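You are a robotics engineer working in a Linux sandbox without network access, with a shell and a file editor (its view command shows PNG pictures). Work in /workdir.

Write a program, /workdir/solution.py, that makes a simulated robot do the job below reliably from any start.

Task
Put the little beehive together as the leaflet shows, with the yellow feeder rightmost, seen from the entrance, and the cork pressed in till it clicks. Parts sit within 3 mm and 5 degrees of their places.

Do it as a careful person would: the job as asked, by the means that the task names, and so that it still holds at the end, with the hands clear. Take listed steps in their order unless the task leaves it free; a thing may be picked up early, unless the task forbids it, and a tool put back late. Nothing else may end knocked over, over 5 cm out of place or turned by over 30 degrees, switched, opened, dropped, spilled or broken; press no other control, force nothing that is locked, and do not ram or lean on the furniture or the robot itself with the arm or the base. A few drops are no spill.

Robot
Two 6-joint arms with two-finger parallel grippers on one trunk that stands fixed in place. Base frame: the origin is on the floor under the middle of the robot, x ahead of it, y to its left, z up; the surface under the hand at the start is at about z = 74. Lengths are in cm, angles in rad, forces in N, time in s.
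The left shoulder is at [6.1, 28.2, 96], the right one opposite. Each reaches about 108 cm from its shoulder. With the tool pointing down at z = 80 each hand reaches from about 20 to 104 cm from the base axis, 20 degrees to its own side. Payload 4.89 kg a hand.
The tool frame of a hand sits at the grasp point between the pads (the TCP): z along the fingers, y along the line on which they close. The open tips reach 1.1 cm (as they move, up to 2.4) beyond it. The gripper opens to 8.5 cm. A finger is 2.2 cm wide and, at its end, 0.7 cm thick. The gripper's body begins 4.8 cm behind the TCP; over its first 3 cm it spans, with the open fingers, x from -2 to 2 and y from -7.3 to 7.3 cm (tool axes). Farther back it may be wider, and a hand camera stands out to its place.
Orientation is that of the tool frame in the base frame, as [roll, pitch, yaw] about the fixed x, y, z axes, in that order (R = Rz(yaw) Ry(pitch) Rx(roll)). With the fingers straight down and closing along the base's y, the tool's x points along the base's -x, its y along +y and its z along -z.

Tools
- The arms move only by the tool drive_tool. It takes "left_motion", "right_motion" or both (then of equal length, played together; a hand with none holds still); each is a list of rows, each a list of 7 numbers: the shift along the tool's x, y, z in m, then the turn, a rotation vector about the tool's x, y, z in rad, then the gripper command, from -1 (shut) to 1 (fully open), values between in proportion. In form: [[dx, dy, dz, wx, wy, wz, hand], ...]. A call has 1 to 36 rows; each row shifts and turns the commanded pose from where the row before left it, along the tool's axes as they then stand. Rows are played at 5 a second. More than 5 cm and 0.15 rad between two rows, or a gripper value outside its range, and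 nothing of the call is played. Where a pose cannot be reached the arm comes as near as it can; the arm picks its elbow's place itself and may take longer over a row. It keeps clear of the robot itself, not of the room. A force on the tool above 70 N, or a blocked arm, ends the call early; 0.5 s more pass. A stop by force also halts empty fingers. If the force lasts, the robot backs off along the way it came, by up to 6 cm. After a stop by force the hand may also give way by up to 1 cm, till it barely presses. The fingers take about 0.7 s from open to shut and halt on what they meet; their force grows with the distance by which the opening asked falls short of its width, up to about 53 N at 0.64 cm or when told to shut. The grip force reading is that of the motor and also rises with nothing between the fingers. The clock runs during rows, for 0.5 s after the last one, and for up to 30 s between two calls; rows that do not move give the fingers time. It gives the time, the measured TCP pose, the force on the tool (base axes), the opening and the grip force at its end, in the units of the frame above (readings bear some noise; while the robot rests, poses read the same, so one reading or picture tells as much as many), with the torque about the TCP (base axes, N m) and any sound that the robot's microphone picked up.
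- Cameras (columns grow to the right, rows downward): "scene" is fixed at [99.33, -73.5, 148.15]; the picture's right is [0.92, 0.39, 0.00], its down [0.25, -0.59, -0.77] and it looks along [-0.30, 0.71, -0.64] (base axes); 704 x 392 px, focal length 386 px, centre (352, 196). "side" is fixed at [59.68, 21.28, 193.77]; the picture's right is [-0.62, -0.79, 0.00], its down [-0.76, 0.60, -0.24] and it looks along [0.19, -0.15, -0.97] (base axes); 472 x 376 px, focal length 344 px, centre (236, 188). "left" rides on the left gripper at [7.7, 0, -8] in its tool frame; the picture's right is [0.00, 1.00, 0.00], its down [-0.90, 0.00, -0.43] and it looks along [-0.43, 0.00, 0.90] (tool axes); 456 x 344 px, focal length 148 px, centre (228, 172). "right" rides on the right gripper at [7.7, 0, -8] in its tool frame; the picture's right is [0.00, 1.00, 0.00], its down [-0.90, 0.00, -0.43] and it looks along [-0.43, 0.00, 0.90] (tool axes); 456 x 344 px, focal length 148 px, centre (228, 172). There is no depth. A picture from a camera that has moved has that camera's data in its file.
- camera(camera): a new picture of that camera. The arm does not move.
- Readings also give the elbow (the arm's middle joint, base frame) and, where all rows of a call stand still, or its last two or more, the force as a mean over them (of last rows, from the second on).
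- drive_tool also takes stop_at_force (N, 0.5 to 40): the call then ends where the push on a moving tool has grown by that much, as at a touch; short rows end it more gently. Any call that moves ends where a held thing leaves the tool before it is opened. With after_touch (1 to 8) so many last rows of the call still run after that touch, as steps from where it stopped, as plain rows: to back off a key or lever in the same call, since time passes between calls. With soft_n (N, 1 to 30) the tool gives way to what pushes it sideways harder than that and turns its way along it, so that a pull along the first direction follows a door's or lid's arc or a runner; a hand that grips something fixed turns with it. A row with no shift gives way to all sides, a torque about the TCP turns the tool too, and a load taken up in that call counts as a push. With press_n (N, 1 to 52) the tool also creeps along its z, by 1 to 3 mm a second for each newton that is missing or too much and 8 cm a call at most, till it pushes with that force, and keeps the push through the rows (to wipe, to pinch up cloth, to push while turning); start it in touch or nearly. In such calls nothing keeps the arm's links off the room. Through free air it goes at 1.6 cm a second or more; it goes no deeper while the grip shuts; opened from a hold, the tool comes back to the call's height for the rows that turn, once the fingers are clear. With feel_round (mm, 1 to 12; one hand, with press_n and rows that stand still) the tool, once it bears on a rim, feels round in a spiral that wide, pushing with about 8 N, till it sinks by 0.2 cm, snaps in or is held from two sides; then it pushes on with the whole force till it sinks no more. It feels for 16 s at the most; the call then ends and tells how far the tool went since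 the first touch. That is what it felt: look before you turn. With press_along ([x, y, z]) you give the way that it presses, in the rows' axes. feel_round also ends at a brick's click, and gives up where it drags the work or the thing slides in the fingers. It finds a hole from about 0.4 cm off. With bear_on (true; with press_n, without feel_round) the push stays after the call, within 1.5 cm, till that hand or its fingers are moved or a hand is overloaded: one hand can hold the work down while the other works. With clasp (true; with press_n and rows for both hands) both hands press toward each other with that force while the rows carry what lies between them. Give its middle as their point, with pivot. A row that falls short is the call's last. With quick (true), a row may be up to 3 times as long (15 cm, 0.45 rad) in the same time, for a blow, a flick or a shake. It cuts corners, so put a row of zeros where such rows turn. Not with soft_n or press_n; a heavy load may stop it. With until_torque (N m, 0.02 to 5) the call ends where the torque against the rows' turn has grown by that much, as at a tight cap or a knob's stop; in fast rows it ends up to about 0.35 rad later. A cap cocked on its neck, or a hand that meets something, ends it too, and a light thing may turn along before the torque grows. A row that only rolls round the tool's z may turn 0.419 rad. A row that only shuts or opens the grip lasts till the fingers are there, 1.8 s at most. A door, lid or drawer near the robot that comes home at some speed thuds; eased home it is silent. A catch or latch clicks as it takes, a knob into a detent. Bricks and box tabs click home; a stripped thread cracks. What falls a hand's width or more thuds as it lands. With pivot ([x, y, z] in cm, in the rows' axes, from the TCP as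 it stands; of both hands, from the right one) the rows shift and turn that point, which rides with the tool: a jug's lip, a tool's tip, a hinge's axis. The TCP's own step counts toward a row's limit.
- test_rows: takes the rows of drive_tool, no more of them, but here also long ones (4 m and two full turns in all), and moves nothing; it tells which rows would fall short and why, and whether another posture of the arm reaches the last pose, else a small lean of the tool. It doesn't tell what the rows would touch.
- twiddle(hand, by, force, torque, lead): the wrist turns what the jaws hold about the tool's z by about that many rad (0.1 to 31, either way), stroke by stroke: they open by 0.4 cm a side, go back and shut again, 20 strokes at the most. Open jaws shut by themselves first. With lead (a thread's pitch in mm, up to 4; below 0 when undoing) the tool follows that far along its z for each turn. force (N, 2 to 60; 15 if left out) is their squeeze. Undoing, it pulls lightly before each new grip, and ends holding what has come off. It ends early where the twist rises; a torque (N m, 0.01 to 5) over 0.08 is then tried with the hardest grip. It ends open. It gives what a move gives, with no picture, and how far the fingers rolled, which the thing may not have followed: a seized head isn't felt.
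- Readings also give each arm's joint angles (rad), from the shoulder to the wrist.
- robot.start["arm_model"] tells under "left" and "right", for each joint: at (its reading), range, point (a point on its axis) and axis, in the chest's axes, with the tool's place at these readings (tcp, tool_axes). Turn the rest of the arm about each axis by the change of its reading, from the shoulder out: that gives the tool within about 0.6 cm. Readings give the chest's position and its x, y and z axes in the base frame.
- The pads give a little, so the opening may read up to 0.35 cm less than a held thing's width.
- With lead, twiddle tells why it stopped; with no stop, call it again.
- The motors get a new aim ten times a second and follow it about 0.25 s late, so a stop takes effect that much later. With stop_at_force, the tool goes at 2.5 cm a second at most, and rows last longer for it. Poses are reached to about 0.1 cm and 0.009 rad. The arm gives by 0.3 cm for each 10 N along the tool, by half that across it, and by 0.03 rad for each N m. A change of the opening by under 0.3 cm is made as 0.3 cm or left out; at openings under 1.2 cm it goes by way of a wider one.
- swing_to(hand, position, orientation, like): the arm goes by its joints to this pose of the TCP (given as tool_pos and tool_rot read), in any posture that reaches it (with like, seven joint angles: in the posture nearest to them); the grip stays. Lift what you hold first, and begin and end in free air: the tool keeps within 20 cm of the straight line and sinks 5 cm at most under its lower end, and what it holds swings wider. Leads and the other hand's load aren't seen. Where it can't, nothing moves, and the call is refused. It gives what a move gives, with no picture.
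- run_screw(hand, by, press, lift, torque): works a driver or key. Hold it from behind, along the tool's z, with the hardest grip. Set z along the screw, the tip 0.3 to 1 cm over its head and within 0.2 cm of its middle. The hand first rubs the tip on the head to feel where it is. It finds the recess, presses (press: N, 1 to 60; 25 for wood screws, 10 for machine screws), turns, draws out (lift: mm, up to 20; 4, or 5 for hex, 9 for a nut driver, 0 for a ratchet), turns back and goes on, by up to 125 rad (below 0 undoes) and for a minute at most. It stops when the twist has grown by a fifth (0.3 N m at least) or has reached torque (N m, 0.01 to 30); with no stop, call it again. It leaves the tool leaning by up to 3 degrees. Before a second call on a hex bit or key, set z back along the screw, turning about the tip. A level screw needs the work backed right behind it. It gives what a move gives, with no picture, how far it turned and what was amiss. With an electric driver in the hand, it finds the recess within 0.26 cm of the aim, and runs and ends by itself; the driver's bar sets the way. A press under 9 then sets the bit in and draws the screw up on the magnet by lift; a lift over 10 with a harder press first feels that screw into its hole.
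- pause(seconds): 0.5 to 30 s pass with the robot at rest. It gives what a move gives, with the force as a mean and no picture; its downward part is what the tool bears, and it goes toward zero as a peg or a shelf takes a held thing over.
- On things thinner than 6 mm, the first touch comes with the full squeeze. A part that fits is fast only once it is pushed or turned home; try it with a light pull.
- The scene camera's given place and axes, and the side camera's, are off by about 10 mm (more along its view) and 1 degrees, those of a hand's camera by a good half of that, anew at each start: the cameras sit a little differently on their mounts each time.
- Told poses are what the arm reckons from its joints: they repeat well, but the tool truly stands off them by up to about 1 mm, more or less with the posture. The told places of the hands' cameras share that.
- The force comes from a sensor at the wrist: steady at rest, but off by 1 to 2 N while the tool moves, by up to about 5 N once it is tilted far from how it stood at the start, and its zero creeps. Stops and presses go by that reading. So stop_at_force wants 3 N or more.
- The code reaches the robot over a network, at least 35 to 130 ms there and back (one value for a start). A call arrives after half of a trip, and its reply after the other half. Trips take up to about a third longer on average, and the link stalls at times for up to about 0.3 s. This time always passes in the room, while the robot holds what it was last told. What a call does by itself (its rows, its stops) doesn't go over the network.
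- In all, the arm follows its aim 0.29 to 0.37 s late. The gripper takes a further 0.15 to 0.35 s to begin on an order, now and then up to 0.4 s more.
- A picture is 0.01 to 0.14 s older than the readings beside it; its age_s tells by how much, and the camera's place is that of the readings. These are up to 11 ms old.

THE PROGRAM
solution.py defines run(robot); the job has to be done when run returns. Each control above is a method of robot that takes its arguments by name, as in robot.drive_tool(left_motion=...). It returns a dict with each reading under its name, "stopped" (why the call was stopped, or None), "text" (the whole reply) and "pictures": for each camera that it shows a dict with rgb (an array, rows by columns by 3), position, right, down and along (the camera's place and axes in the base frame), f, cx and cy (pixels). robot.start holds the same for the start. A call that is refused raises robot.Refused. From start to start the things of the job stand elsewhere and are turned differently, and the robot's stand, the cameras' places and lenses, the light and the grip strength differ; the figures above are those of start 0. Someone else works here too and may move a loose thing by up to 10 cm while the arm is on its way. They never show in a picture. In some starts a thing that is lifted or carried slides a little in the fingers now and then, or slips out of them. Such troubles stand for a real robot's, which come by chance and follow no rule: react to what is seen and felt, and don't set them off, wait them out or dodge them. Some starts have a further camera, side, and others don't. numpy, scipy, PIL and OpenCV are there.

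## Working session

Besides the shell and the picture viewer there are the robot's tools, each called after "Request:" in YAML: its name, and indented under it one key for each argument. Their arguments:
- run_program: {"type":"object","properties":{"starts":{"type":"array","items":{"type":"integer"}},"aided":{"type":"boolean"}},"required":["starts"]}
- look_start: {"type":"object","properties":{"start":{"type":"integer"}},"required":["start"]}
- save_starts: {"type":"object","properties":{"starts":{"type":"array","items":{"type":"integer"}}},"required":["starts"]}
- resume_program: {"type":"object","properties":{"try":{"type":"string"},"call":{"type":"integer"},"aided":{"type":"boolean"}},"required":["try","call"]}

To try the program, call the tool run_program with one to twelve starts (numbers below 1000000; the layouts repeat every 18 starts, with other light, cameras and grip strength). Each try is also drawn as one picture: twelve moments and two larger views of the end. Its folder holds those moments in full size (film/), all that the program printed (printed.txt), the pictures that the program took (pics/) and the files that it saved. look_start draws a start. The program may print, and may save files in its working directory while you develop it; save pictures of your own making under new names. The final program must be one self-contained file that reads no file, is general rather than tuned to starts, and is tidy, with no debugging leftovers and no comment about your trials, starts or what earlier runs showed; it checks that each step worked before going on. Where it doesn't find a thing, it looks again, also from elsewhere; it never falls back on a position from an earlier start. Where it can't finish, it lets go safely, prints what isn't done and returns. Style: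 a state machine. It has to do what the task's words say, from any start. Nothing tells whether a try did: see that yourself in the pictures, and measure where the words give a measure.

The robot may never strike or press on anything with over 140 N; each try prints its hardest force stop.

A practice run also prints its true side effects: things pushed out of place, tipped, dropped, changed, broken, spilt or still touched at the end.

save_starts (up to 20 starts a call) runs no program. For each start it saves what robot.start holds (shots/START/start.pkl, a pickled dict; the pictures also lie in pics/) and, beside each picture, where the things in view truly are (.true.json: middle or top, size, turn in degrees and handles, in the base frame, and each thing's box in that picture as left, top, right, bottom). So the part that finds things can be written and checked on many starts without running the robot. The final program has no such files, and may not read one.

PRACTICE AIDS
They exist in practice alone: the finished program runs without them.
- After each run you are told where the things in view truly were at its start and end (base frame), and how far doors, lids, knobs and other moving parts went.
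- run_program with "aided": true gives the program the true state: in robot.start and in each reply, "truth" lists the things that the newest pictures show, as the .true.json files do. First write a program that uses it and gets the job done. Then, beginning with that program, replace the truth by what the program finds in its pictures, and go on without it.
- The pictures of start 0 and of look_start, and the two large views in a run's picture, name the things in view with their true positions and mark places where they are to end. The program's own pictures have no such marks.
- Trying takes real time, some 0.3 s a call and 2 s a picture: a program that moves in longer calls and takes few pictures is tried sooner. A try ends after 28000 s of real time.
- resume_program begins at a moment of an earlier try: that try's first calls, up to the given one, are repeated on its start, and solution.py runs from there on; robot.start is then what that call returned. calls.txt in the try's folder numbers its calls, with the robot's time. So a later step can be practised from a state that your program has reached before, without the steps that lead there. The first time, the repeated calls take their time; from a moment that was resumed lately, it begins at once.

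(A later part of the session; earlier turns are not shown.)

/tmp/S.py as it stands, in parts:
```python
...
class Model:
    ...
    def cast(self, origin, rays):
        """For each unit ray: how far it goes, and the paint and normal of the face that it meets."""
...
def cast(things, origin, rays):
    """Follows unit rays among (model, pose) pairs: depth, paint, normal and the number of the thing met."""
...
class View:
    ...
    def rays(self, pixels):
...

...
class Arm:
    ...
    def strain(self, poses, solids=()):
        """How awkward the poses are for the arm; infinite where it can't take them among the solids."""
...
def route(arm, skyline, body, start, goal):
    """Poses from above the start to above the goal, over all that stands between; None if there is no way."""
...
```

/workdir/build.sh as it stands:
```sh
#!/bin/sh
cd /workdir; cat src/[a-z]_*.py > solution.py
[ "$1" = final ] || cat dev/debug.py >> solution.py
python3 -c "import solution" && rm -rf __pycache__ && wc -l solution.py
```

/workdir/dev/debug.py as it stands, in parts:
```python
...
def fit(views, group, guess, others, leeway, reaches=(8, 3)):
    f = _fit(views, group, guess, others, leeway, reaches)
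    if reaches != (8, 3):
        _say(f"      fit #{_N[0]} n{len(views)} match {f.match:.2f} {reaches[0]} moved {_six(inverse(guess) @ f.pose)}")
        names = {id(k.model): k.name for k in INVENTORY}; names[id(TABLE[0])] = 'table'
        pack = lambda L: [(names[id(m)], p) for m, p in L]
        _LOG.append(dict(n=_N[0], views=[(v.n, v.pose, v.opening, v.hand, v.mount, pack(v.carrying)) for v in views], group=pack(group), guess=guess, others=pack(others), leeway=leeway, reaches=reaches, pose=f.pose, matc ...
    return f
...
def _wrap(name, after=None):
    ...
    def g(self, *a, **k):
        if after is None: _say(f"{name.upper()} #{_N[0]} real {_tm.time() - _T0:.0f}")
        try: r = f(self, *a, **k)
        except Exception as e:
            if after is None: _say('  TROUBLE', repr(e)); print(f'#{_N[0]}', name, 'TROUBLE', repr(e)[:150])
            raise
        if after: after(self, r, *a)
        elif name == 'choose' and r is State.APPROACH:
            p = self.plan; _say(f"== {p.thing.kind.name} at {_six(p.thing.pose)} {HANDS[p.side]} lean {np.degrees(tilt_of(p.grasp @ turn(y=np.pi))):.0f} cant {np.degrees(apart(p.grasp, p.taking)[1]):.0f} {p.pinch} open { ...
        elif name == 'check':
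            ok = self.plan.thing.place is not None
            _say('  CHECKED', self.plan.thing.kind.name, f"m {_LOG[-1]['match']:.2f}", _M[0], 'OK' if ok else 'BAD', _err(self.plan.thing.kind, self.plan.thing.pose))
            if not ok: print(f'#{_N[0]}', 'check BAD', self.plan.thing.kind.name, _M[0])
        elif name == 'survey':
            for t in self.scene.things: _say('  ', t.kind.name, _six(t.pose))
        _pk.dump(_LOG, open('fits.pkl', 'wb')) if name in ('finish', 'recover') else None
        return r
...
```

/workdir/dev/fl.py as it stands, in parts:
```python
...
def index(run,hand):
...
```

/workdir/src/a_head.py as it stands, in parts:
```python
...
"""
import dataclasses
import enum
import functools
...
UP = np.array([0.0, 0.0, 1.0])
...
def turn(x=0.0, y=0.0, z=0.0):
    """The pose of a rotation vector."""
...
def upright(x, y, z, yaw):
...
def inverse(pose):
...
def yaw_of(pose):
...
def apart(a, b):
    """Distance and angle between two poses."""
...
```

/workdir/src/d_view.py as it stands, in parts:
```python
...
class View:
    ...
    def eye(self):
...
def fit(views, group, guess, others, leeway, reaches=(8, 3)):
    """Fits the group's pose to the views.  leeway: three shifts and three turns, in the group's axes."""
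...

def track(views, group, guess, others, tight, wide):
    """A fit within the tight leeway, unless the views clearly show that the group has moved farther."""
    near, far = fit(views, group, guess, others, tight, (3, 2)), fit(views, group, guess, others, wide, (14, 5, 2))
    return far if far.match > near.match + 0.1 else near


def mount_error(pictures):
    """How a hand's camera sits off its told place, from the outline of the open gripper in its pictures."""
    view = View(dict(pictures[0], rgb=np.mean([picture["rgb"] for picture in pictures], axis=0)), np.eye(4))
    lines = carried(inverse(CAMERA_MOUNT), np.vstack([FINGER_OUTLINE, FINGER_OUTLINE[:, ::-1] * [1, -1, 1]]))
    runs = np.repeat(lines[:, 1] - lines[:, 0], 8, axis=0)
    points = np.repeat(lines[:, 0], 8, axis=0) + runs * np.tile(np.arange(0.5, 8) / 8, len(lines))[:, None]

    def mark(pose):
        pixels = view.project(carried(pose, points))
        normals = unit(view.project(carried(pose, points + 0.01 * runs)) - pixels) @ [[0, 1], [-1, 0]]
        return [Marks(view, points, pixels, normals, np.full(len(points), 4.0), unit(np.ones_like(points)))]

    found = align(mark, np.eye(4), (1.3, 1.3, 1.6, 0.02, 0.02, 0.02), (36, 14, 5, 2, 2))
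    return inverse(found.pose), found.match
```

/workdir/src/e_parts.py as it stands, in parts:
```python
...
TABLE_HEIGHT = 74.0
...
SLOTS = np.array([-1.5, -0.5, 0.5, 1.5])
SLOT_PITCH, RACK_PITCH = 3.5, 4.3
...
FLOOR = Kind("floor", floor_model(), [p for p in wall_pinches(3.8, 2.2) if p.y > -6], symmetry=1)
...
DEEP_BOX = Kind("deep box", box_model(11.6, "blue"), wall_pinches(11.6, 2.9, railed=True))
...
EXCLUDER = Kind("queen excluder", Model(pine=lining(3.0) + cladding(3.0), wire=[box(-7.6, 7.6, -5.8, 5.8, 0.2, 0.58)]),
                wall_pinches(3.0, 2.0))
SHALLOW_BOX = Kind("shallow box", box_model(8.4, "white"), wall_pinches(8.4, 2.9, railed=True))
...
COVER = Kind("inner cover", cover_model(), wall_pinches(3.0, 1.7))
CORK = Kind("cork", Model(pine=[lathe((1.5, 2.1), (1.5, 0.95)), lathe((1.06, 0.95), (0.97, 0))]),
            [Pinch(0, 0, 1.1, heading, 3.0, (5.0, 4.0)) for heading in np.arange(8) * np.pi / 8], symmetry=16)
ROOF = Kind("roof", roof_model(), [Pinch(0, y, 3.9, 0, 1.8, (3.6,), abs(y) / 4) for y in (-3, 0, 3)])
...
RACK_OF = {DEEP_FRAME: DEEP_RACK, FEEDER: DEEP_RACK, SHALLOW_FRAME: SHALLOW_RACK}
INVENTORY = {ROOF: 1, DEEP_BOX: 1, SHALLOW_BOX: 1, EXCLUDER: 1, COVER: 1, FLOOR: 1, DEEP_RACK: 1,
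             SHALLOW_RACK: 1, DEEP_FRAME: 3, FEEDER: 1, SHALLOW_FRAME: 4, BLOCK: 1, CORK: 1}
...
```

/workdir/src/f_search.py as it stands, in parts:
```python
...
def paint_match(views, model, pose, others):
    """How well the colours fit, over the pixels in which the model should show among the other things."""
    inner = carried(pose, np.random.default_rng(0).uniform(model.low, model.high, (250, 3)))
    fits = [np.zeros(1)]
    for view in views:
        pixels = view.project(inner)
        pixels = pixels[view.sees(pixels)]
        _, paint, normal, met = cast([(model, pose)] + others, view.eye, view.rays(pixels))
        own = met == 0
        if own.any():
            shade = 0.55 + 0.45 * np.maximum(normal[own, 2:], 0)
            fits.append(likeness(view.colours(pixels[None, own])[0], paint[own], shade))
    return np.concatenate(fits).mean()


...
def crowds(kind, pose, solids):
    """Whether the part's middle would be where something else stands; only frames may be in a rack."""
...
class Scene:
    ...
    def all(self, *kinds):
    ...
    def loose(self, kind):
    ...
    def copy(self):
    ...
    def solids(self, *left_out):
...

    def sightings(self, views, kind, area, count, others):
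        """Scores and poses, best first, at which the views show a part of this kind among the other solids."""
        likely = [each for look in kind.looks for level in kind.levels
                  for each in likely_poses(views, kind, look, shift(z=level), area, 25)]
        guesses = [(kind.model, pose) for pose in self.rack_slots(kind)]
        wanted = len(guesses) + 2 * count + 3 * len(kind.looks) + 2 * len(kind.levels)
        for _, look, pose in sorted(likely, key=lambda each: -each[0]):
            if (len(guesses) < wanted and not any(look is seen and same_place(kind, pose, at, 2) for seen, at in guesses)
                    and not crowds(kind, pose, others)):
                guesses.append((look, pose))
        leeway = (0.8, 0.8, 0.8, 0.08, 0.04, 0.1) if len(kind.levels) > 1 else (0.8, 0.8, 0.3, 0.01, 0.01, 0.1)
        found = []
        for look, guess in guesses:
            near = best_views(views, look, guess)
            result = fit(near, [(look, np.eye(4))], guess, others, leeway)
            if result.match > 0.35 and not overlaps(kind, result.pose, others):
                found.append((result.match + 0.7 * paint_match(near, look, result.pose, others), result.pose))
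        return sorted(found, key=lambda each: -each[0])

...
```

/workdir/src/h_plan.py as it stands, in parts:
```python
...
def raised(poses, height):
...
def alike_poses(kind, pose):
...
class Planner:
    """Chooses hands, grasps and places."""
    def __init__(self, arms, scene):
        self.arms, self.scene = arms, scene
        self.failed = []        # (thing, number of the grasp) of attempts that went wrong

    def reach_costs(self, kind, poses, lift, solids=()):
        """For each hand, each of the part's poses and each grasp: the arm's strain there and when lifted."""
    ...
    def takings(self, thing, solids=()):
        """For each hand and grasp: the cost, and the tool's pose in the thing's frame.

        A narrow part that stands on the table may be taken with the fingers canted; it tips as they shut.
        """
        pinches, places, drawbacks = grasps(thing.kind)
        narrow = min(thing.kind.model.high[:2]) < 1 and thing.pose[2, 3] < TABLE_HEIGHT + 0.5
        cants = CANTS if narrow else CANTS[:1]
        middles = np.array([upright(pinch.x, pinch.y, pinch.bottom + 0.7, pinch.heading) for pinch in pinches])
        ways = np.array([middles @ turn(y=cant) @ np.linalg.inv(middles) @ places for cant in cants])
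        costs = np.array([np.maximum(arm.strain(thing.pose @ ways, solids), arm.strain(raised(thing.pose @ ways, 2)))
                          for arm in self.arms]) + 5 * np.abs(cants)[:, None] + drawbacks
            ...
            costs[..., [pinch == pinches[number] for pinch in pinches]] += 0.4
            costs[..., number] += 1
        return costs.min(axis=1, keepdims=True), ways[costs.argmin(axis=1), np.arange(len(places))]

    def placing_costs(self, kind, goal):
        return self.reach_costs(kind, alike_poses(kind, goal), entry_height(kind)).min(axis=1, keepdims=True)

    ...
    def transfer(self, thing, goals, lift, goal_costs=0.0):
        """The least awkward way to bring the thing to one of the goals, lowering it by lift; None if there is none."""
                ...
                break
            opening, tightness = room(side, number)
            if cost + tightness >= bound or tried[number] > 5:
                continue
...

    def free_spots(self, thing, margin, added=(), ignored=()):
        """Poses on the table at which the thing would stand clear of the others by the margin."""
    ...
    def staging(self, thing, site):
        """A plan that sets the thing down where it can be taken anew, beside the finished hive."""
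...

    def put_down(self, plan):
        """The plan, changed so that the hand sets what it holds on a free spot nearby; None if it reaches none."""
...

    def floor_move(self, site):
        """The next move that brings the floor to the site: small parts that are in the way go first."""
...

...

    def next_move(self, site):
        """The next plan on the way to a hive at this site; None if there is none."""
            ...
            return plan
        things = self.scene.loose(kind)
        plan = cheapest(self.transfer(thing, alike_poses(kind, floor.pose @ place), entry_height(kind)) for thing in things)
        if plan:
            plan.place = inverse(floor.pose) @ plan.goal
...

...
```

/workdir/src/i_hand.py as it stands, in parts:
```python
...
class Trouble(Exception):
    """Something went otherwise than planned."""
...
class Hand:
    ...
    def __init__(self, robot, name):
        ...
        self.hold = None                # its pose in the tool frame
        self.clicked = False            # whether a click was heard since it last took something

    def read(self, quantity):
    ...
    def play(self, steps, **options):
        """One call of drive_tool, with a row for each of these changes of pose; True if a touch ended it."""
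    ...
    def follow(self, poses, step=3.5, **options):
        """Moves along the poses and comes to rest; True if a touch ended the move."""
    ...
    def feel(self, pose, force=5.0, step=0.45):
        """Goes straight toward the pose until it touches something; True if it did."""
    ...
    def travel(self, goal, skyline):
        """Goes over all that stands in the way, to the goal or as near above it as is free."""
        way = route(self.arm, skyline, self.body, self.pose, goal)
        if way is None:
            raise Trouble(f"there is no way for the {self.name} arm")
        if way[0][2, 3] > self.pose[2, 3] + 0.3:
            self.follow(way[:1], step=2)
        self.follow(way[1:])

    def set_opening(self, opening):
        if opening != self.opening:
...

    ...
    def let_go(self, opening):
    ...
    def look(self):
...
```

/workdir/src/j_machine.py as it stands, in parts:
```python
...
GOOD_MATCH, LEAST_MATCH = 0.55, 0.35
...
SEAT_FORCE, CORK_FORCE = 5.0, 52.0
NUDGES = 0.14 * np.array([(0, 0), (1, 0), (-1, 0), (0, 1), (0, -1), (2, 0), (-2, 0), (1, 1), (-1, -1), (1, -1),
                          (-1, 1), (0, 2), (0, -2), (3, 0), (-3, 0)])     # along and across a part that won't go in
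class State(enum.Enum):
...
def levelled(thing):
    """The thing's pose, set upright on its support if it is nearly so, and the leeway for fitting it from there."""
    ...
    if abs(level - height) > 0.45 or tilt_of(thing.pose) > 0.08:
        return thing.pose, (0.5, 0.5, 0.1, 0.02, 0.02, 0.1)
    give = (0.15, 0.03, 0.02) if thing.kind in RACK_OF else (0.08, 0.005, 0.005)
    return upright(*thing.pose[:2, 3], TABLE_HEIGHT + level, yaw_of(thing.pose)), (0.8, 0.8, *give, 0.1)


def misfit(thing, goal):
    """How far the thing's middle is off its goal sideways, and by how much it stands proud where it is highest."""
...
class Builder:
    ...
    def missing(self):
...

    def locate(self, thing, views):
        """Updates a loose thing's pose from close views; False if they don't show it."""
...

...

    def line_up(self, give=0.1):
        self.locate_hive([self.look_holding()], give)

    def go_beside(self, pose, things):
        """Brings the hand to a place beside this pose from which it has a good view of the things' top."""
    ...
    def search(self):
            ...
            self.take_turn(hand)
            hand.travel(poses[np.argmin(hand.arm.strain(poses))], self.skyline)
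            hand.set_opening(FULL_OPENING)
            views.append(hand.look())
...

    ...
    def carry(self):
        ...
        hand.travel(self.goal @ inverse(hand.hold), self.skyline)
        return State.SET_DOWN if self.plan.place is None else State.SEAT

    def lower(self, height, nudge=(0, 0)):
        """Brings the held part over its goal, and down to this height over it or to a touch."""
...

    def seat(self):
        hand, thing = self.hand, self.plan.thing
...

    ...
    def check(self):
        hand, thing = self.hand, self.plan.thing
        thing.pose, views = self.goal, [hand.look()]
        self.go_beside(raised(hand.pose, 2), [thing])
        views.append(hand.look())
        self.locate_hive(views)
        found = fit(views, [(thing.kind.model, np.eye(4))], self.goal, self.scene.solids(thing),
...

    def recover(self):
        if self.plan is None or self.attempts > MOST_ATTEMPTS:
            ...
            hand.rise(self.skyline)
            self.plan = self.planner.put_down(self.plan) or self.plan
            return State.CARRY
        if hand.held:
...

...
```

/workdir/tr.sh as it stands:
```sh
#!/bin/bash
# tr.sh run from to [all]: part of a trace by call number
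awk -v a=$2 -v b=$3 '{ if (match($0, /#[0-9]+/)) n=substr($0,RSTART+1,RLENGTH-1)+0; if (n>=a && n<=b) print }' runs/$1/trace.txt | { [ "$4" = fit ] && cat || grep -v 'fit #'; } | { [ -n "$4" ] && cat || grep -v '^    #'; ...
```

```bash
cd /workdir
python - <<'EOF'
s=open('src/d_view.py').read()
a=s.index('def track('); b=s.index('def mount_error')
s=s[:a]+'''def track(views, group, guess, others, tight, *wider):
    """A fit within the tight leeway, unless one of the wider (leeway, margin) matches better by its margin."""
    options = [(fit(views, group, guess, others, tight, (3, 2)), 0)]
    options += [(fit(views, group, guess, others, leeway, (12, 5, 2)), margin) for leeway, margin in wider]
    return max(options, key=lambda each: each[0].match - each[1])[0]


'''+s[b:]
open('src/d_view.py','w').write(s)

s=open('src/f_search.py').read()
s=s.replace('''    def sightings(self''','''    def racked(self, rack):
        """The frames that hang in a rack, each with its place there."""
        return [(thing, place) for thing in self.things if RACK_OF.get(thing.kind) is rack.kind
                for x, yaw in itertools.product(RACK_PITCH * SLOTS, (0, np.pi)) for place in [upright(x, 0, 1.6, yaw)]
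                if apart(thing.pose, rack.pose @ place)[0] < 1.2 and apart(thing.pose, rack.pose @ place)[1] < 0.2]

    def sightings(self''')
open('src/f_search.py','w').write(s)

s=open('src/h_plan.py').read()
a=s.index('    def put_down('); b=s.index('    def floor_move')
s=s[:a]+s[b:]
s=s.replace('''        self.failed = []        # (thing, number of the grasp) of attempts that went wrong
''','''        self.failed = []        # (thing, number of the grasp) of attempts that went wrong
        self.in_hand = None     # the plan of a thing that is still held
''')
s=s.replace('''            costs[..., number] += 1
''','''            costs[..., number] += 1
        if self.in_hand:
            costs[:] = np.inf
            costs[self.in_hand.side, 0, self.in_hand.number] = 0
''')
s=s.replace('''if cost + tightness >= bound or tried[number] > 5:''','''if cost + tightness >= bound or tried[number] > (60 if self.in_hand else 5):''')
s=s.replace('''    def next_move(self, site):''','''    def put_down(self, plan, site):
        """A plan that frees the hand of what it holds by this plan; None if there is none."""
        planner = Planner(self.arms, self.scene)
        planner.in_hand = plan
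        if plan.thing.kind is FLOOR:
            return planner.transfer(plan.thing, self.free_spots(plan.thing, 1.5)[::10] + [site], 3)
        return planner.staging(plan.thing, site)

    def next_move(self, site):''')
s=s.replace('''        things = self.scene.loose(kind)
''','''        things = self.scene.loose(kind)
        things = [thing for thing in things if crowds(kind, thing.pose, [floor.solid])] or things
''')
open('src/h_plan.py','w').write(s)

s=open('src/i_hand.py').read()
s=s.replace('''        way = route(self.arm, skyline, self.body, self.pose, goal)
        if way is None:
            raise Trouble(f"there is no way for the {self.name} arm")
        if way[0][2, 3] > self.pose[2, 3] + 0.3:
            self.follow(way[:1], step=2)
        self.follow(way[1:])
''','''        back = []
        while not (way := route(self.arm, skyline, self.body, ([self.pose] + back)[-1], goal)):
            if self.held or len(back) == len(self.trail):
                raise Trouble(f"there is no way for the {self.name} arm")
            back.append(self.trail[-1 - len(back)])
        self.follow(back, step=2)
        if way[0][2, 3] > self.pose[2, 3] + 0.3:
            self.follow(way[:1], step=2)
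        self.trail = way
        self.follow(way[1:])
''')
s=s.replace('''        self.clicked = False ''','''        self.trail = []                 # the last route, by which it can back out
        self.clicked = False ''')
s=s.replace('''    def set_opening(self, opening):''','''    def push_down(self, force, **options):
        self.play([np.eye(4)] * 15, press_n=force, press_along=[*map(float, -UP @ self.pose[:3, :3])], **options)

    def set_opening(self, opening):''')
open('src/i_hand.py','w').write(s)

s=open('src/j_machine.py').read()
a=s.index('    def locate(self'); b=s.index('    def line_up')
s=s[:a]+'''    def relocate(self, members, views, guess, tight):
        """Fits things that move as one, each with its place in the first one's frame; False if they aren't seen.

        Where they aren't near the guess, somebody may have moved them: they are then sought round about.
        """
        lead = members[0][0]
        group = [(thing.kind.model, place) for thing, place in members]
        others = self.scene.solids(*(thing for thing, _ in members), *(hand.held for hand in self.hands))
        wide = (0.8, 0.8, *tight[2:5], 0.1)
        found = track(views, group, guess, others, tight, (wide, 0.1))
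        if found.match < GOOD_MATCH:
            x, y, z = guess[:3, 3]
            kind = lead.kind if lead.place is None else dataclasses.replace(lead.kind, levels=(z - TABLE_HEIGHT,))
            twins = [twin.solid for twin in self.scene.all(lead.kind) if twin is not lead]
            for _, pose in self.scene.sightings(views, kind, (x - 14, x + 14, y - 14, y + 14), 1, others)[:2]:
                pose = min(alike_poses(kind, pose), key=lambda each: apart(each, guess)[1])
                other = fit(views, group, pose, others, wide, (5, 2))
                if other.match > max(found.match + 0.1, GOOD_MATCH) and not crowds(kind, other.pose, twins):
                    found = other
        colours = max(paint_match(views, model, found.pose @ place, others) for model, place in group)
        if found.match < LEAST_MATCH or found.match + colours < 0.75:
            return False
        for thing, place in members:
            thing.pose = found.pose @ place
        return True

    def locate(self, thing, views):
        """Updates a loose thing's pose from close views; False if they don't show it."""
        for rack in self.scene.all(RACK_OF.get(thing.kind)):
            frames = self.scene.racked(rack)
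            if thing in dict(frames) and self.relocate([(rack, np.eye(4))] + frames, views, *levelled(rack)):
                return self.relocate([(thing, np.eye(4))], views, thing.pose, (0.05, 0.05, 0.05, 0.005, 0.01, 0.01))
        return self.relocate([(thing, np.eye(4))], views, *levelled(thing))

    def locate_hive(self, views, give=0.1):
        """Updates the hive's pose from close views; it is expected to be off by about give."""
        floor = self.scene.floor
        hive = sorted(self.scene.hive, key=lambda thing: (thing.kind not in TIERS, -thing.place[2, 3]))
        height = np.clip(floor.pose[2, 3], TABLE_HEIGHT - 0.15, TABLE_HEIGHT + 0.15)
        guess = upright(*floor.pose[:2, 3], height, yaw_of(floor.pose)) @ hive[0].place
        members = [(thing, inverse(hive[0].place) @ thing.place) for thing in hive]
        if not self.relocate(members, views, guess, (give, give, give / 3, 0.001, 0.001, give / 10)):
            raise Trouble("the hive isn't seen where it stood")
        if apart(guess, hive[0].pose)[0] > 2 and len(hive) == 1:
            self.site = floor.place = None
            raise Trouble("the floor has been moved")

    def look_holding(self):
        """Takes a picture, and sees in it how the part now sits in the fingers: it may have slid."""
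        hand, thing, view = self.hand, self.hand.held, self.hand.look()
        give = (0.1, 0.1, 0.1, 0.01, 0.01, 0.01) if thing.kind in TIERS else (0.02, 0.02, 0.03, 0.002, 0.002, 0.003)
        found = track([view], [(thing.kind.model, np.eye(4))], thing.pose, self.scene.solids(thing), give,
                      ((*give[:2], 1.0, *give[3:]), 0.08), ((1.0, 1.0, 1.0, *give[3:]), 0.25))
        if found.match < LEAST_MATCH:
            raise Trouble(f"the {thing.kind.name} isn't seen in the fingers")
        thing.pose, hand.hold = found.pose, inverse(hand.pose) @ found.pose
        view.carrying = [thing.solid]
        return view

'''+s[b:]
s=s.replace('''        return thing.pose, (0.5, 0.5, 0.1, 0.02, 0.02, 0.1)
    give = (0.15, 0.03, 0.02) if thing.kind in RACK_OF else (0.08, 0.005, 0.005)
    return upright(*thing.pose[:2, 3], TABLE_HEIGHT + level, yaw_of(thing.pose)), (0.8, 0.8, *give, 0.1)''','''        return thing.pose, (0.2, 0.2, 0.1, 0.02, 0.02, 0.03)
    return upright(*thing.pose[:2, 3], TABLE_HEIGHT + level, yaw_of(thing.pose)), (0.3, 0.3, 0.08, 0.005, 0.005, 0.04)''')
s=s.replace('''            hand.travel(poses[np.argmin(hand.arm.strain(poses))], self.skyline)
''','''            with contextlib.suppress(Trouble):
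                hand.travel(poses[np.argmin(hand.arm.strain(poses))], self.skyline)
''')
s=s.replace('''        return State.SET_DOWN if self.plan.place is None else State.SEAT
''','''        return State.SET_DOWN if self.plan.place is None else State.PRESS if hand.held.kind is CORK else State.SEAT
''')
a=s.index('    def seat(self'); b=s.index('    def recover')
s=s[:a]+'''    def release(self):
        self.hand.let_go(self.plan.release)
        self.hand.feel(raised(self.hand.pose, 3), force=8)

    def seat(self):
        hand, thing = self.hand, self.plan.thing
        self.line_up()
        if thing.kind in RACK_OF:
            self.lower(2.8)
            self.line_up()
        around = list(NUDGES[:, ::-1] if thing.kind in RACK_OF else NUDGES)
        nudges, lowest = around.copy(), np.inf
        while nudges:
            nudge = nudges.pop(0)
            self.lower(-0.5, nudge)
            self.line_up()
            proud = misfit(thing, self.goal)[1]
            if proud < 0.3:
                self.release()
                return State.CHECK
            if proud < lowest - 0.5:
                nudges, lowest = [nudge + each for each in around[1:]], proud
            hand.feel(raised(hand.pose, 0.9), force=14)
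            self.line_up()
        raise Trouble(f"the {thing.kind.name} doesn't go into its place")

    def set_down(self):
        hand, thing = self.hand, self.plan.thing
        self.look_holding()
        self.lower(-0.5)
        if misfit(thing, self.goal)[1] > 1.2:
            raise Trouble(f"something is in the way of the {thing.kind.name}")
        self.release()
        if not self.locate(thing, [hand.look()]):
            self.scene.things.remove(thing)
        return State.SEARCH if self.missing() else State.CHOOSE

    def press(self):
        hand = self.hand
        self.line_up()
        self.lower(-0.5)
        hand.push_down(CORK_FORCE)
        self.release()
        if not hand.clicked:
            hand.set_opening(0)
            hand.feel(raised(self.goal @ self.plan.grasp, -0.5), force=4, step=0.3)
            hand.push_down(CORK_FORCE)
            hand.follow([raised(hand.pose, 3)], step=1)
        return State.CHECK

    def check(self):
        hand, thing = self.hand, self.plan.thing
        thing.pose, thing.place, views = self.goal, self.plan.place, [hand.look()]
        self.go_beside(raised(hand.pose, 2), [thing])
        views.append(hand.look())
        thing.place = None
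        self.locate_hive(views)
        found = track(views, [(thing.kind.model, np.eye(4))], self.goal, self.scene.solids(thing),
                      (0.08, 0.08, 0.04, 0.004, 0.004, 0.01), ((0.6, 0.6, 1.0, 0.08, 0.08, 0.06), 0.13))
        thing.pose = found.pose
        aside, proud = misfit(thing, self.goal)
        if found.match > LEAST_MATCH and aside < 0.5 and proud < 0.4:
            thing.pose, thing.place, self.attempts = self.goal, self.plan.place, 0
        return State.CHOOSE

'''+s[b:]
s=s.replace("thing.pose, thing.place, views = self.goal, self.plan.place, [hand.look()]","thing.pose, views = self.goal, [hand.look()]").replace("        thing.place = None\n        self.locate_hive(views)","        self.locate_hive(views)")
s=s.replace('''            self.plan = self.planner.put_down(self.plan) or self.plan
''','''            self.plan = self.planner.put_down(self.plan, self.scene.floor.pose if self.site is None else self.site) or self.plan
''')
open('src/j_machine.py','w').write(s)
s=open('src/a_head.py').read()
s=s.replace("import dataclasses\n","import contextlib\nimport dataclasses\n")
open('src/a_head.py','w').write(s)
s=open('src/e_parts.py').read()
s=s.replace("INVENTORY = {","TIERS = (FLOOR, DEEP_BOX, EXCLUDER, SHALLOW_BOX, COVER, ROOF)\nINVENTORY = {")
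open('src/e_parts.py','w').write(s)
s=open('dev/debug.py').read()
s=s.replace("if reaches != (8, 3):","if reaches != (8, 3):")
s=s.replace('''f"m {_LOG[-1]['match']:.2f}"''','''f"m {_LOG[-2]['match']:.2f} {_LOG[-1]['match']:.2f}"''')
open('dev/debug.py','w').write(s)
EOF
./build.sh && python -c "import solution"
```

```text
1834 solution.py
```

```bash
cd /workdir && python - <<'EOF'
s=open('src/j_machine.py').read()
s=s.replace('''        group = [(thing.kind.model, place) for thing, place in members]
''','''        group = [(thing.kind.model, place) for thing, place in members
                 if place[2, 3] + thing.kind.model.high[2] > lead.kind.model.high[2] - 9]
''')
s=s.replace('''        colours = max(paint_match(views, model, found.pose @ place, others) for model, place in group)
        if found.match < LEAST_MATCH or found.match + colours < 0.75:
''','''        if found.match < LEAST_MATCH or found.match + paint_match(views, lead.kind.model, found.pose, others) < 0.7:
''')
open('src/j_machine.py','w').write(s)
s=open('src/f_search.py').read()
s=s.replace("cast([(model, pose)] + others, view.eye, view.rays(pixels))","cast([(model, pose)] + others + view.carrying, view.eye, view.rays(pixels))")
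open('src/f_search.py','w').write(s)
EOF
./build.sh && python -c "import solution"
```

```text
1834 solution.py
```

Request:
run_program:
  starts: [0,20,28,3]
  aided: true

```text
start 0: the program ran to its end; ended at 758 s after 462 calls; force stops 0; side effects: none; picture: runs/011_start0/film.png
truly, at the start (base frame, cm): hive floor middle [81.9, 9.7, 75.9], turned -85.0 degrees; entrance block middle [99.5, 5.3, 75.0], turned 68.0 degrees; deep hive box middle [96.0, 53.5, 79.8], turned 87.0 degrees; deep frame middle [68.6, 49.2, 80.5], turned -8.0 degrees; deep frame middle [77.2, 48.0, 80.5], turned -8.0 degrees; deep frame middle [81.4, 47.4, 80.5], turned -8.0 degrees; frame feeder middle [72.9, 48.6, 80.5], turned -8.0 degrees; queen excluder middle [72.3, 30.8, 75.5], turned 0.0 degrees; shallow hive box middle [94.8, -31.6, 78.2], turned 112.0 degrees; shallow frame middle [67.0, -32.8, 78.9], turned 12.0 degrees; shallow frame middle [71.2, -31.9, 78.9], turned 12.0 degrees; shallow frame middle [75.5, -31.0, 78.9], turned 12.0 degrees; shallow frame middle [95.6, -13.3, 77.3], turned 45.0 degrees; inner cover middle [93.3, 28.4, 75.5], turned -2.0 degrees; hive roof middle [72.4, -13.3, 76.7], turned 5.0 degrees; cork bung middle [89.0, -3.9, 75.1], turned 4.0 degrees
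truly, at the end (base frame, cm): hive floor middle [81.9, 9.7, 75.9], turned -85.0 degrees; entrance block middle [77.1, 9.1, 76.2], turned 95.0 degrees; deep hive box middle [83.5, 9.8, 83.0], turned 96.0 degrees; deep frame middle [83.3, 11.6, 83.1], turned -84.0 degrees; deep frame middle [83.6, 8.1, 83.1], turned -84.0 degrees; deep frame middle [82.9, 15.1, 83.1], turned -84.0 degrees; frame feeder middle [84.0, 4.5, 83.1], turned -84.0 degrees; queen excluder middle [83.4, 9.8, 89.8], turned -84.0 degrees; shallow hive box middle [83.4, 9.9, 94.9], turned 96.0 degrees; shallow frame middle [82.7, 15.1, 95.0], turned 96.0 degrees; shallow frame middle [83.1, 11.7, 95.0], turned 96.0 degrees; shallow frame middle [83.5, 8.1, 95.0], turned 96.0 degrees; shallow frame middle [83.8, 4.7, 95.0], turned 96.0 degrees; inner cover middle [71.9, 12.8, 80.5], turned 96.0 degrees; hive roof middle [72.4, -13.3, 76.7], turned 5.0 degrees; cork bung middle [63.9, 12.2, 75.4], turned 22.0 degrees
#188 seat TROUBLE Trouble("the hive isn't seen where it stood")
#381 check TROUBLE Trouble("the hive isn't seen where it stood")
#426 press TROUBLE Trouble('stopped in row 8 (right hand): the held thing left the tool; the commanded pose is now the measured one')
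#439 carry TROUBLE Trouble("the hive isn't seen where it stood")
#441 set_down TROUBLE Trouble("the cork isn't seen in the fingers")
#443 set_down TROUBLE Trouble("the cork isn't seen in the fingers")
#445 set_down TROUBLE Trouble("the cork isn't seen in the fingers")
#447 set_down TROUBLE Trouble("the cork isn't seen in the fingers")
#449 set_down TROUBLE Trouble("the cork isn't seen in the fingers")
#451 set_down TROUBLE Trouble("the cork isn't seen in the fingers")
#453 set_down TROUBLE Trouble("the cork isn't seen in the fingers")
#455 set_down TROUBLE Trouble("the cork isn't seen in the fingers")
#457 set_down TROUBLE Trouble("the cork isn't seen in the fingers")
Not done (the cork isn't seen in the fingers): cork, roof
calls 462 real 562

start 20: the program ran to its end; ended at 400 s after 242 calls; force stops 0; side effects: none; picture: runs/011_start20/film.png
truly, at the start (base frame, cm): hive floor middle [80.5, 5.4, 75.9], turned 84.0 degrees; entrance block middle [63.2, -0.9, 75.0], turned -89.0 degrees; deep hive box middle [101.1, 49.0, 79.8], turned 103.0 degrees; deep frame middle [70.6, 43.7, 80.5], turned -20.0 degrees; deep frame middle [78.7, 40.8, 80.5], turned -20.0 degrees; deep frame middle [82.7, 39.3, 80.5], turned -20.0 degrees; frame feeder middle [74.6, 42.2, 80.5], turned -20.0 degrees; queen excluder middle [73.3, 24.0, 75.5], turned 0.0 degrees; shallow hive box middle [97.1, -35.0, 78.2], turned -151.0 degrees; shallow frame middle [68.1, -31.9, 78.9], turned -10.0 degrees; shallow frame middle [72.4, -32.6, 78.9], turned -10.0 degrees; shallow frame middle [76.6, -33.4, 78.9], turned -10.0 degrees; shallow frame middle [93.2, -16.9, 77.3], turned 144.0 degrees; inner cover middle [105.0, 18.4, 75.5], turned 2.0 degrees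; hive roof middle [72.7, -14.8, 76.7], turned 3.0 degrees; cork bung middle [65.0, 12.0, 75.1], turned 175.0 degrees
truly, at the end (base frame, cm): hive floor middle [80.5, 5.4, 75.9], turned 84.0 degrees; entrance block middle [85.4, 4.9, 76.2], turned -96.0 degrees; deep hive box middle [79.1, 5.5, 83.0], turned 84.0 degrees; deep frame middle [78.9, 3.7, 83.1], turned -96.0 degrees; deep frame middle [90.8, 29.8, 74.9], turned 178.0 degrees; deep frame middle [78.6, 0.2, 83.1], turned -96.0 degrees; frame feeder middle [79.3, 7.2, 83.1], turned -96.0 degrees; queen excluder middle [73.3, 24.0, 75.5], turned 0.0 degrees; shallow hive box middle [97.1, -35.0, 78.2], turned -151.0 degrees; shallow frame middle [68.1, -31.9, 78.9], turned -10.0 degrees; shallow frame middle [72.4, -32.6, 78.9], turned -10.0 degrees; shallow frame middle [76.6, -33.4, 78.9], turned -10.0 degrees; shallow frame middle [93.2, -16.9, 77.3], turned 144.0 degrees; inner cover middle [105.1, 18.4, 75.5], turned 2.0 degrees; hive roof middle [72.7, -14.8, 76.7], turned 3.0 degrees; cork bung middle [65.0, 12.0, 75.1], turned 175.0 degrees
#128 carry TROUBLE Trouble('the deep frame left the fingers')
#144 grasp TROUBLE Trouble('the deep frame left the fingers')
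Not done (not found: feeder): feeder, queen excluder, shallow box, shallow frame, shallow frame, shallow frame, shallow frame, inner cover, cork, roof
calls 242 real 268

start 28: the program ran to its end; ended at 847 s after 456 calls; force stops 0; side effects: none; picture: runs/011_start28/film.png
truly, at the start (base frame, cm): hive floor middle [79.0, 0.3, 75.9], turned -92.0 degrees; entrance block middle [65.4, 1.9, 75.0], turned 78.0 degrees; deep hive box middle [96.2, 40.9, 79.8], turned 113.0 degrees; deep frame middle [65.6, 37.4, 80.5], turned 2.0 degrees; deep frame middle [74.1, 37.7, 80.5], turned 2.0 degrees; deep frame middle [78.4, 37.9, 80.5], turned 2.0 degrees; frame feeder middle [69.8, 37.5, 80.5], turned 2.0 degrees; queen excluder middle [73.5, 20.7, 75.5], turned 11.0 degrees; shallow hive box middle [98.7, -20.3, 78.2], turned -105.0 degrees; shallow frame middle [65.2, -35.5, 78.9], turned 2.0 degrees; shallow frame middle [74.2, -46.3, 77.3], turned -82.0 degrees; shallow frame middle [88.9, -41.0, 77.3], turned -139.0 degrees; shallow frame middle [78.1, -35.1, 78.9], turned 2.0 degrees; inner cover middle [98.6, 19.5, 75.5], turned -9.0 degrees; hive roof middle [74.5, -19.5, 76.7], turned 0.0 degrees; cork bung middle [102.0, -4.4, 75.1], turned 71.0 degrees
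truly, at the end (base frame, cm): hive floor middle [79.0, 0.3, 75.9], turned -92.0 degrees; entrance block middle [74.0, 0.4, 76.2], turned 89.0 degrees; deep hive box middle [80.5, 0.3, 83.0], turned 88.0 degrees; deep frame middle [80.7, 5.6, 83.1], turned -92.0 degrees; deep frame middle [80.5, 2.1, 83.1], turned -92.0 degrees; deep frame middle [80.4, -1.4, 83.1], turned -92.0 degrees; frame feeder middle [80.4, -4.9, 83.1], turned -91.0 degrees; queen excluder middle [80.5, 0.3, 89.8], turned -92.0 degrees; shallow hive box middle [80.5, 0.4, 94.9], turned -92.0 degrees; shallow frame middle [80.4, -1.3, 95.0], turned 88.0 degrees; shallow frame middle [80.5, 2.2, 95.0], turned -92.0 degrees; shallow frame middle [80.7, 5.7, 95.0], turned -92.0 degrees; shallow frame middle [80.3, -4.8, 95.0], turned 89.0 degrees; inner cover middle [94.9, -15.4, 75.9], turned -141.0 degrees; hive roof middle [74.5, -19.5, 76.7], turned 0.0 degrees; cork bung middle [93.7, -14.0, 76.5], turned 74.0 degrees
#378 press TROUBLE Trouble('stopped in row 8 (right hand): the held thing left the tool; the commanded pose is now the measured one')
#389 carry TROUBLE Trouble("the hive isn't seen where it stood")
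#394 set_down TROUBLE Trouble('something is in the way of the cork')
#401 set_down TROUBLE Trouble('something is in the way of the cork')
#408 set_down TROUBLE Trouble('something is in the way of the cork')
#415 set_down TROUBLE Trouble('something is in the way of the cork')
#422 set_down TROUBLE Trouble('something is in the way of the cork')
#429 set_down TROUBLE Trouble('something is in the way of the cork')
#436 set_down TROUBLE Trouble('something is in the way of the cork')
#443 set_down TROUBLE Trouble('something is in the way of the cork')
#450 set_down TROUBLE Trouble('something is in the way of the cork')
Not done (something is in the way of the cork): cork, roof
calls 456 real 589

start 3: the program ran to its end; ended at 813 s after 451 calls; force stops 4, the hardest at 76 N; side effects: none; picture: runs/011_start3/film.png
truly, at the start (base frame, cm): hive floor middle [83.5, 0.0, 75.9], turned -90.0 degrees; entrance block middle [66.0, 7.7, 75.0], turned -170.0 degrees; deep hive box middle [99.3, 41.4, 79.8], turned 26.0 degrees; deep frame middle [70.3, 38.5, 80.5], turned -9.0 degrees; deep frame middle [78.7, 37.1, 80.5], turned -9.0 degrees; deep frame middle [83.0, 36.5, 80.5], turned -9.0 degrees; frame feeder middle [74.5, 37.8, 80.5], turned -9.0 degrees; queen excluder middle [74.9, 19.6, 75.5], turned 7.0 degrees; shallow hive box middle [94.9, -39.8, 78.2], turned 117.0 degrees; shallow frame middle [69.3, -45.7, 77.3], turned -100.0 degrees; shallow frame middle [62.4, -26.7, 77.3], turned 177.0 degrees; shallow frame middle [98.1, -15.9, 77.3], turned -157.0 degrees; shallow frame middle [79.8, -36.5, 78.9], turned 0.0 degrees; inner cover middle [105.5, 11.6, 75.5], turned -162.0 degrees; hive roof middle [74.5, -19.5, 76.7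], turned 0.0 degrees; cork bung middle [90.7, -16.2, 75.1], turned 48.0 degrees
truly, at the end (base frame, cm): hive floor middle [76.6, -0.1, 75.9], turned -90.0 degrees; entrance block middle [71.7, -0.1, 76.2], turned -90.0 degrees; deep hive box middle [78.1, -0.2, 83.0], turned -90.0 degrees; deep frame middle [78.1, 5.1, 83.1], turned -90.0 degrees; deep frame middle [78.1, 1.7, 83.1], turned -90.0 degrees; deep frame middle [78.1, -1.8, 83.1], turned -90.0 degrees; frame feeder middle [78.1, -5.4, 83.1], turned -90.0 degrees; queen excluder middle [78.1, -0.3, 89.8], turned 90.0 degrees; shallow hive box middle [78.0, -0.4, 94.9], turned -90.0 degrees; shallow frame middle [78.0, -2.1, 95.0], turned -90.0 degrees; shallow frame middle [78.0, 4.8, 95.0], turned -90.0 degrees; shallow frame middle [78.1, -5.6, 95.0], turned -90.0 degrees; shallow frame middle [78.0, 1.4, 95.0], turned 90.0 degrees; inner cover middle [77.8, 11.2, 82.8], turned -84.0 degrees; hive roof middle [74.5, -19.5, 76.7], turned 0.0 degrees; cork bung middle [73.8, 15.4, 75.1], turned 63.0 degrees
#236 seat TROUBLE Trouble("the hive isn't seen where it stood")
#423 press TROUBLE Trouble('the right arm fell short of its pose')
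#437 carry TROUBLE Trouble("the cork isn't seen in the fingers")
#438 carry TROUBLE Trouble('the left arm fell short of its pose')
#439 carry TROUBLE Trouble('stopped in row 2 (left hand): the force on the tool passed its limit at 73 N (the readings are from after the stop); the commanded pose is no
#440 carry TROUBLE Trouble('the left arm fell short of its pose')
#441 carry TROUBLE Trouble('stopped in row 2 (left hand): the force on the tool passed its limit at 76 N (the readings are from after the stop); the commanded pose is no
#442 carry TROUBLE Trouble('the left arm fell short of its pose')
#443 carry TROUBLE Trouble('stopped in row 2 (left hand): the force on the tool passed its limit at 75 N (the readings are from after the stop); the commanded pose is no
#444 carry TROUBLE Trouble('the left arm fell short of its pose')
#445 carry TROUBLE Trouble('stopped in row 2 (left hand): the force on the tool passed its limit at 76 N (the readings are from after the stop); the commanded pose is no
#446 carry TROUBLE Trouble('the left arm fell short of its pose')
Not done (the left arm fell short of its pose): cork, roof
calls 451 real 655
```

```bash
cd /workdir && ./tr.sh 011_start28 371 382 all | cut -c1-230; ./tr.sh 011_start0 420 427 all | cut -c1-230; ./tr.sh 011_start3 416 426 all | cut -c1-230
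```

```text
 #371 t600 r rows 3 [79.41, -0.75, 107.09] w 3.0 F [1.0, -1.8, -0.2] T [0.21, 0.09, 0.2]
PRESS #371 real 415
 hold [-0.05 0.01 0.03 0.02 -0.15 -0.02] err [ 0.17 0.06 -0.09] yaw -71.8 tilt 0.2/0
 hive [ 80.53 0.41 73.91 -0.03 0.01 -91.69] err [ 0.05 -0.09 -0.09] yaw 0.3 tilt 0.0/0
 #373 t602 r rows 2 sf5.0 [79.4, -0.72, 107.09] w 3.0 F [1.0, -2.0, -0.1] T [0.23, 0.08, 0.21]
 #374 t605 r rows 10 sf5.0 [79.4, -0.75, 103.22] w 3.0 F [1.3, -1.9, 0.0] T [0.22, 0.1, 0.2]
 #375 t606 r rows 9 sf5.0 [79.39, -0.7, 103.07] w 3.0 F [2.1, -1.2, 0.5] T [0.2, 0.13, 0.25]  TOUCH
 lower -0.5 -> 0.88
 #376 t610 r rows 15 {'press_n': 52.0, 'press_along': [0.6403854395311469, 0.005831509666166301, 0.7680315633693146]} [79.38, -0.72, 102.19] w 3.0 F [5.3, 0.1, 52.2] T [0
 #377 t612 r rows 2 [79.46, -0.56, 101.6] w 5.36 F [6.2, 3.6, 41.4] T [0.44, -0.1, 0.12]
 #378 t614 r rows 8 sf8 [79.44, -0.61, 101.98] w 5.92 F [1.2, -1.6, -0.6] T [0.22, 0.07, 0.17]  the held thing left the tool; the commanded pose is now the measured one
 TROUBLE Trouble(' the held thing left the tool; the commanded pose is now the measured one')
RECOVER #378 real 435
 #379 t617 r rows 10 sf14 [79.45, -0.63, 105.68] w 5.04 F [1.1, -1.6, -0.3] T [0.2, 0.09, 0.16]
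CHOOSE #379 real 436
== cork at [80.72 0.5 98.67 2. -2.97 -1.75] right lean 10 cant 0 Pinch(x=0, y=0, bottom=1.1, heading=np.float64(1.9634954084936207), width=3.0, openings=(5.0, 4.0), drawb
APPROACH #379 real 436
 #380 t619 r rows 6 [80.11, 0.18, 105.85] w 5.04 F [0.2, -0.9, 0.2] T [0.11, 0.01, 0.02]
 locate cork True err [ 0.18 -0.01 -0.25] yaw -72.8 tilt 2.6/0
GRASP #381 real 438
 #382 t621 r rows 2 [80.15, 0.19, 105.85] w 5.04 F [0.0, -1.4, -0.2] T [0.19, -0.03, 0.05]
 hold [-0.1 -0. -0.2 -0. 0.47 0. ] err [-0.05 -0.19 0.17] yaw -3.0 tilt 0.3/0
 hive [ 83.38 9.73 74.01 -0.05 0.09 -85.07] err [ 0.02 -0.08 0.01] yaw -0.1 tilt 0.1/0
 #421 t691 r rows 2 sf5.0 [82.59, 8.82, 107.09] w 2.99 F [0.3, -0.6, 0.0] T [0.1, 0.07, 0.05]
 #422 t694 r rows 10 sf5.0 [82.7, 8.75, 103.3] w 2.99 F [0.0, -0.1, 2.3] T [0.11, -0.03, 0.04]
 #423 t695 r rows 10 sf5.0 [82.71, 8.76, 103.2] w 2.99 F [0.0, -0.2, 0.7] T [0.11, -0.04, 0.02]  TOUCH
 lower -0.5 -> 1.05
 #424 t699 r rows 15 {'press_n': 52.0, 'press_along': [0.5089805160223007, -0.007396276499714888, 0.8607462630785057]} [82.63, 8.68, 102.15] w 2.99 F [-4.3, -2.1, 51.9] T
 #425 t701 r rows 2 [82.75, 8.88, 101.67] w 5.24 F [3.1, 3.7, 44.9] T [0.23, -0.09, -0.02]
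 #426 t704 r rows 8 sf8 [82.79, 8.79, 101.95] w 4.95 F [-1.2, -0.1, 1.8] T [0.08, -0.04, 0.03]  the held thing left the tool; the commanded pose is now the measured one
 TROUBLE Trouble(' the held thing left the tool; the commanded pose is now the measured one')
RECOVER #426 real 518
 #427 t707 r rows 11 sf14 [82.79, 8.77, 105.88] w 4.95 F [0.0, -0.6, -0.9] T [0.13, -0.03, 0.02]
CHOOSE #427 real 521
== cork at [83.51 9.68 98.71 1.52 -2.08 4.96] left lean 10 cant 0 Pinch(x=0, y=0, bottom=1.1, heading=np.float64(1.1780972450961724), width=3.0, openings=(5.0, 4.0), draw
APPROACH #427 real 521
 #416 t741 r rows 9 sf5.0 [77.51, -0.06, 103.16] w 3.0 F [-1.2, 0.1, 1.4] T [0.01, -0.18, 0.01]  TOUCH
 lower -0.5 -> 0.80
 #417 t745 r rows 15 {'press_n': 52.0, 'press_along': [0.166224837881397, 0.0035426645340225463, 0.9860815142772441]} [77.46, -0.06, 102.33] w 3.0 F [-7.7, -2.3, 51.9] T 
 #418 t748 r rows 2 [77.57, -0.04, 102.36] w 5.04 F [-1.2, -0.2, 0.2] T [0.04, -0.15, 0.02]
 #419 t749 r rows 8 sf8 [77.58, -0.02, 101.89] w 5.04 F [-0.1, -0.4, 2.1] T [0.12, -0.15, -0.02]  TOUCH
 #420 t750 r rows 2 [77.53, 0.02, 102.17] w 3.0 F [-0.6, 0.1, 6.2] T [0.09, -0.13, -0.02]
 #421 t752 r rows 3 sf4 [77.52, -0.0, 102.17] w 3.0 F [-0.6, -0.3, 1.0] T [0.07, -0.18, 0.02]  TOUCH
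 #422 t755 r rows 15 {'press_n': 52.0, 'press_along': [0.17509277691431827, 0.0005834982064924531, 0.9845517655269713]} [77.48, 0.01, 102.14] w 3.0 F [-2.6, -1.2, 50.7] T
 #423 t757 r rows 5 [77.56, 0.01, 102.17] w 3.0 F [-3.5, 0.7, 0.6] T [0.0, -0.25, -0.02]
 TROUBLE Trouble('the right arm fell short of its pose')
RECOVER #423 real 612
 #424 t759 r rows 2 [77.57, -0.0, 102.17] w 5.04 F [-1.1, -0.3, 0.5] T [0.06, -0.15, 0.0]
 #425 t762 r rows 10 sf14 [77.57, -0.02, 105.83] w 5.04 F [-0.7, -0.1, -0.1] T [0.02, -0.09, -0.01]
CHOOSE #425 real 615
== cork at [77.91 -0.05 98.68 -0.12 -1.63 22.22] left lean 10 cant 0 Pinch(x=0, y=0, bottom=1.1, heading=np.float64(2.748893571891069), width=3.0, openings=(5.0, 4.0), dr
APPROACH #425 real 615
 #426 t766 r rows 16 [56.01, -46.19, 108.09] w 5.04 F [-0.4, -0.2, 0.2] T [0.04, -0.05, 0.0]
```

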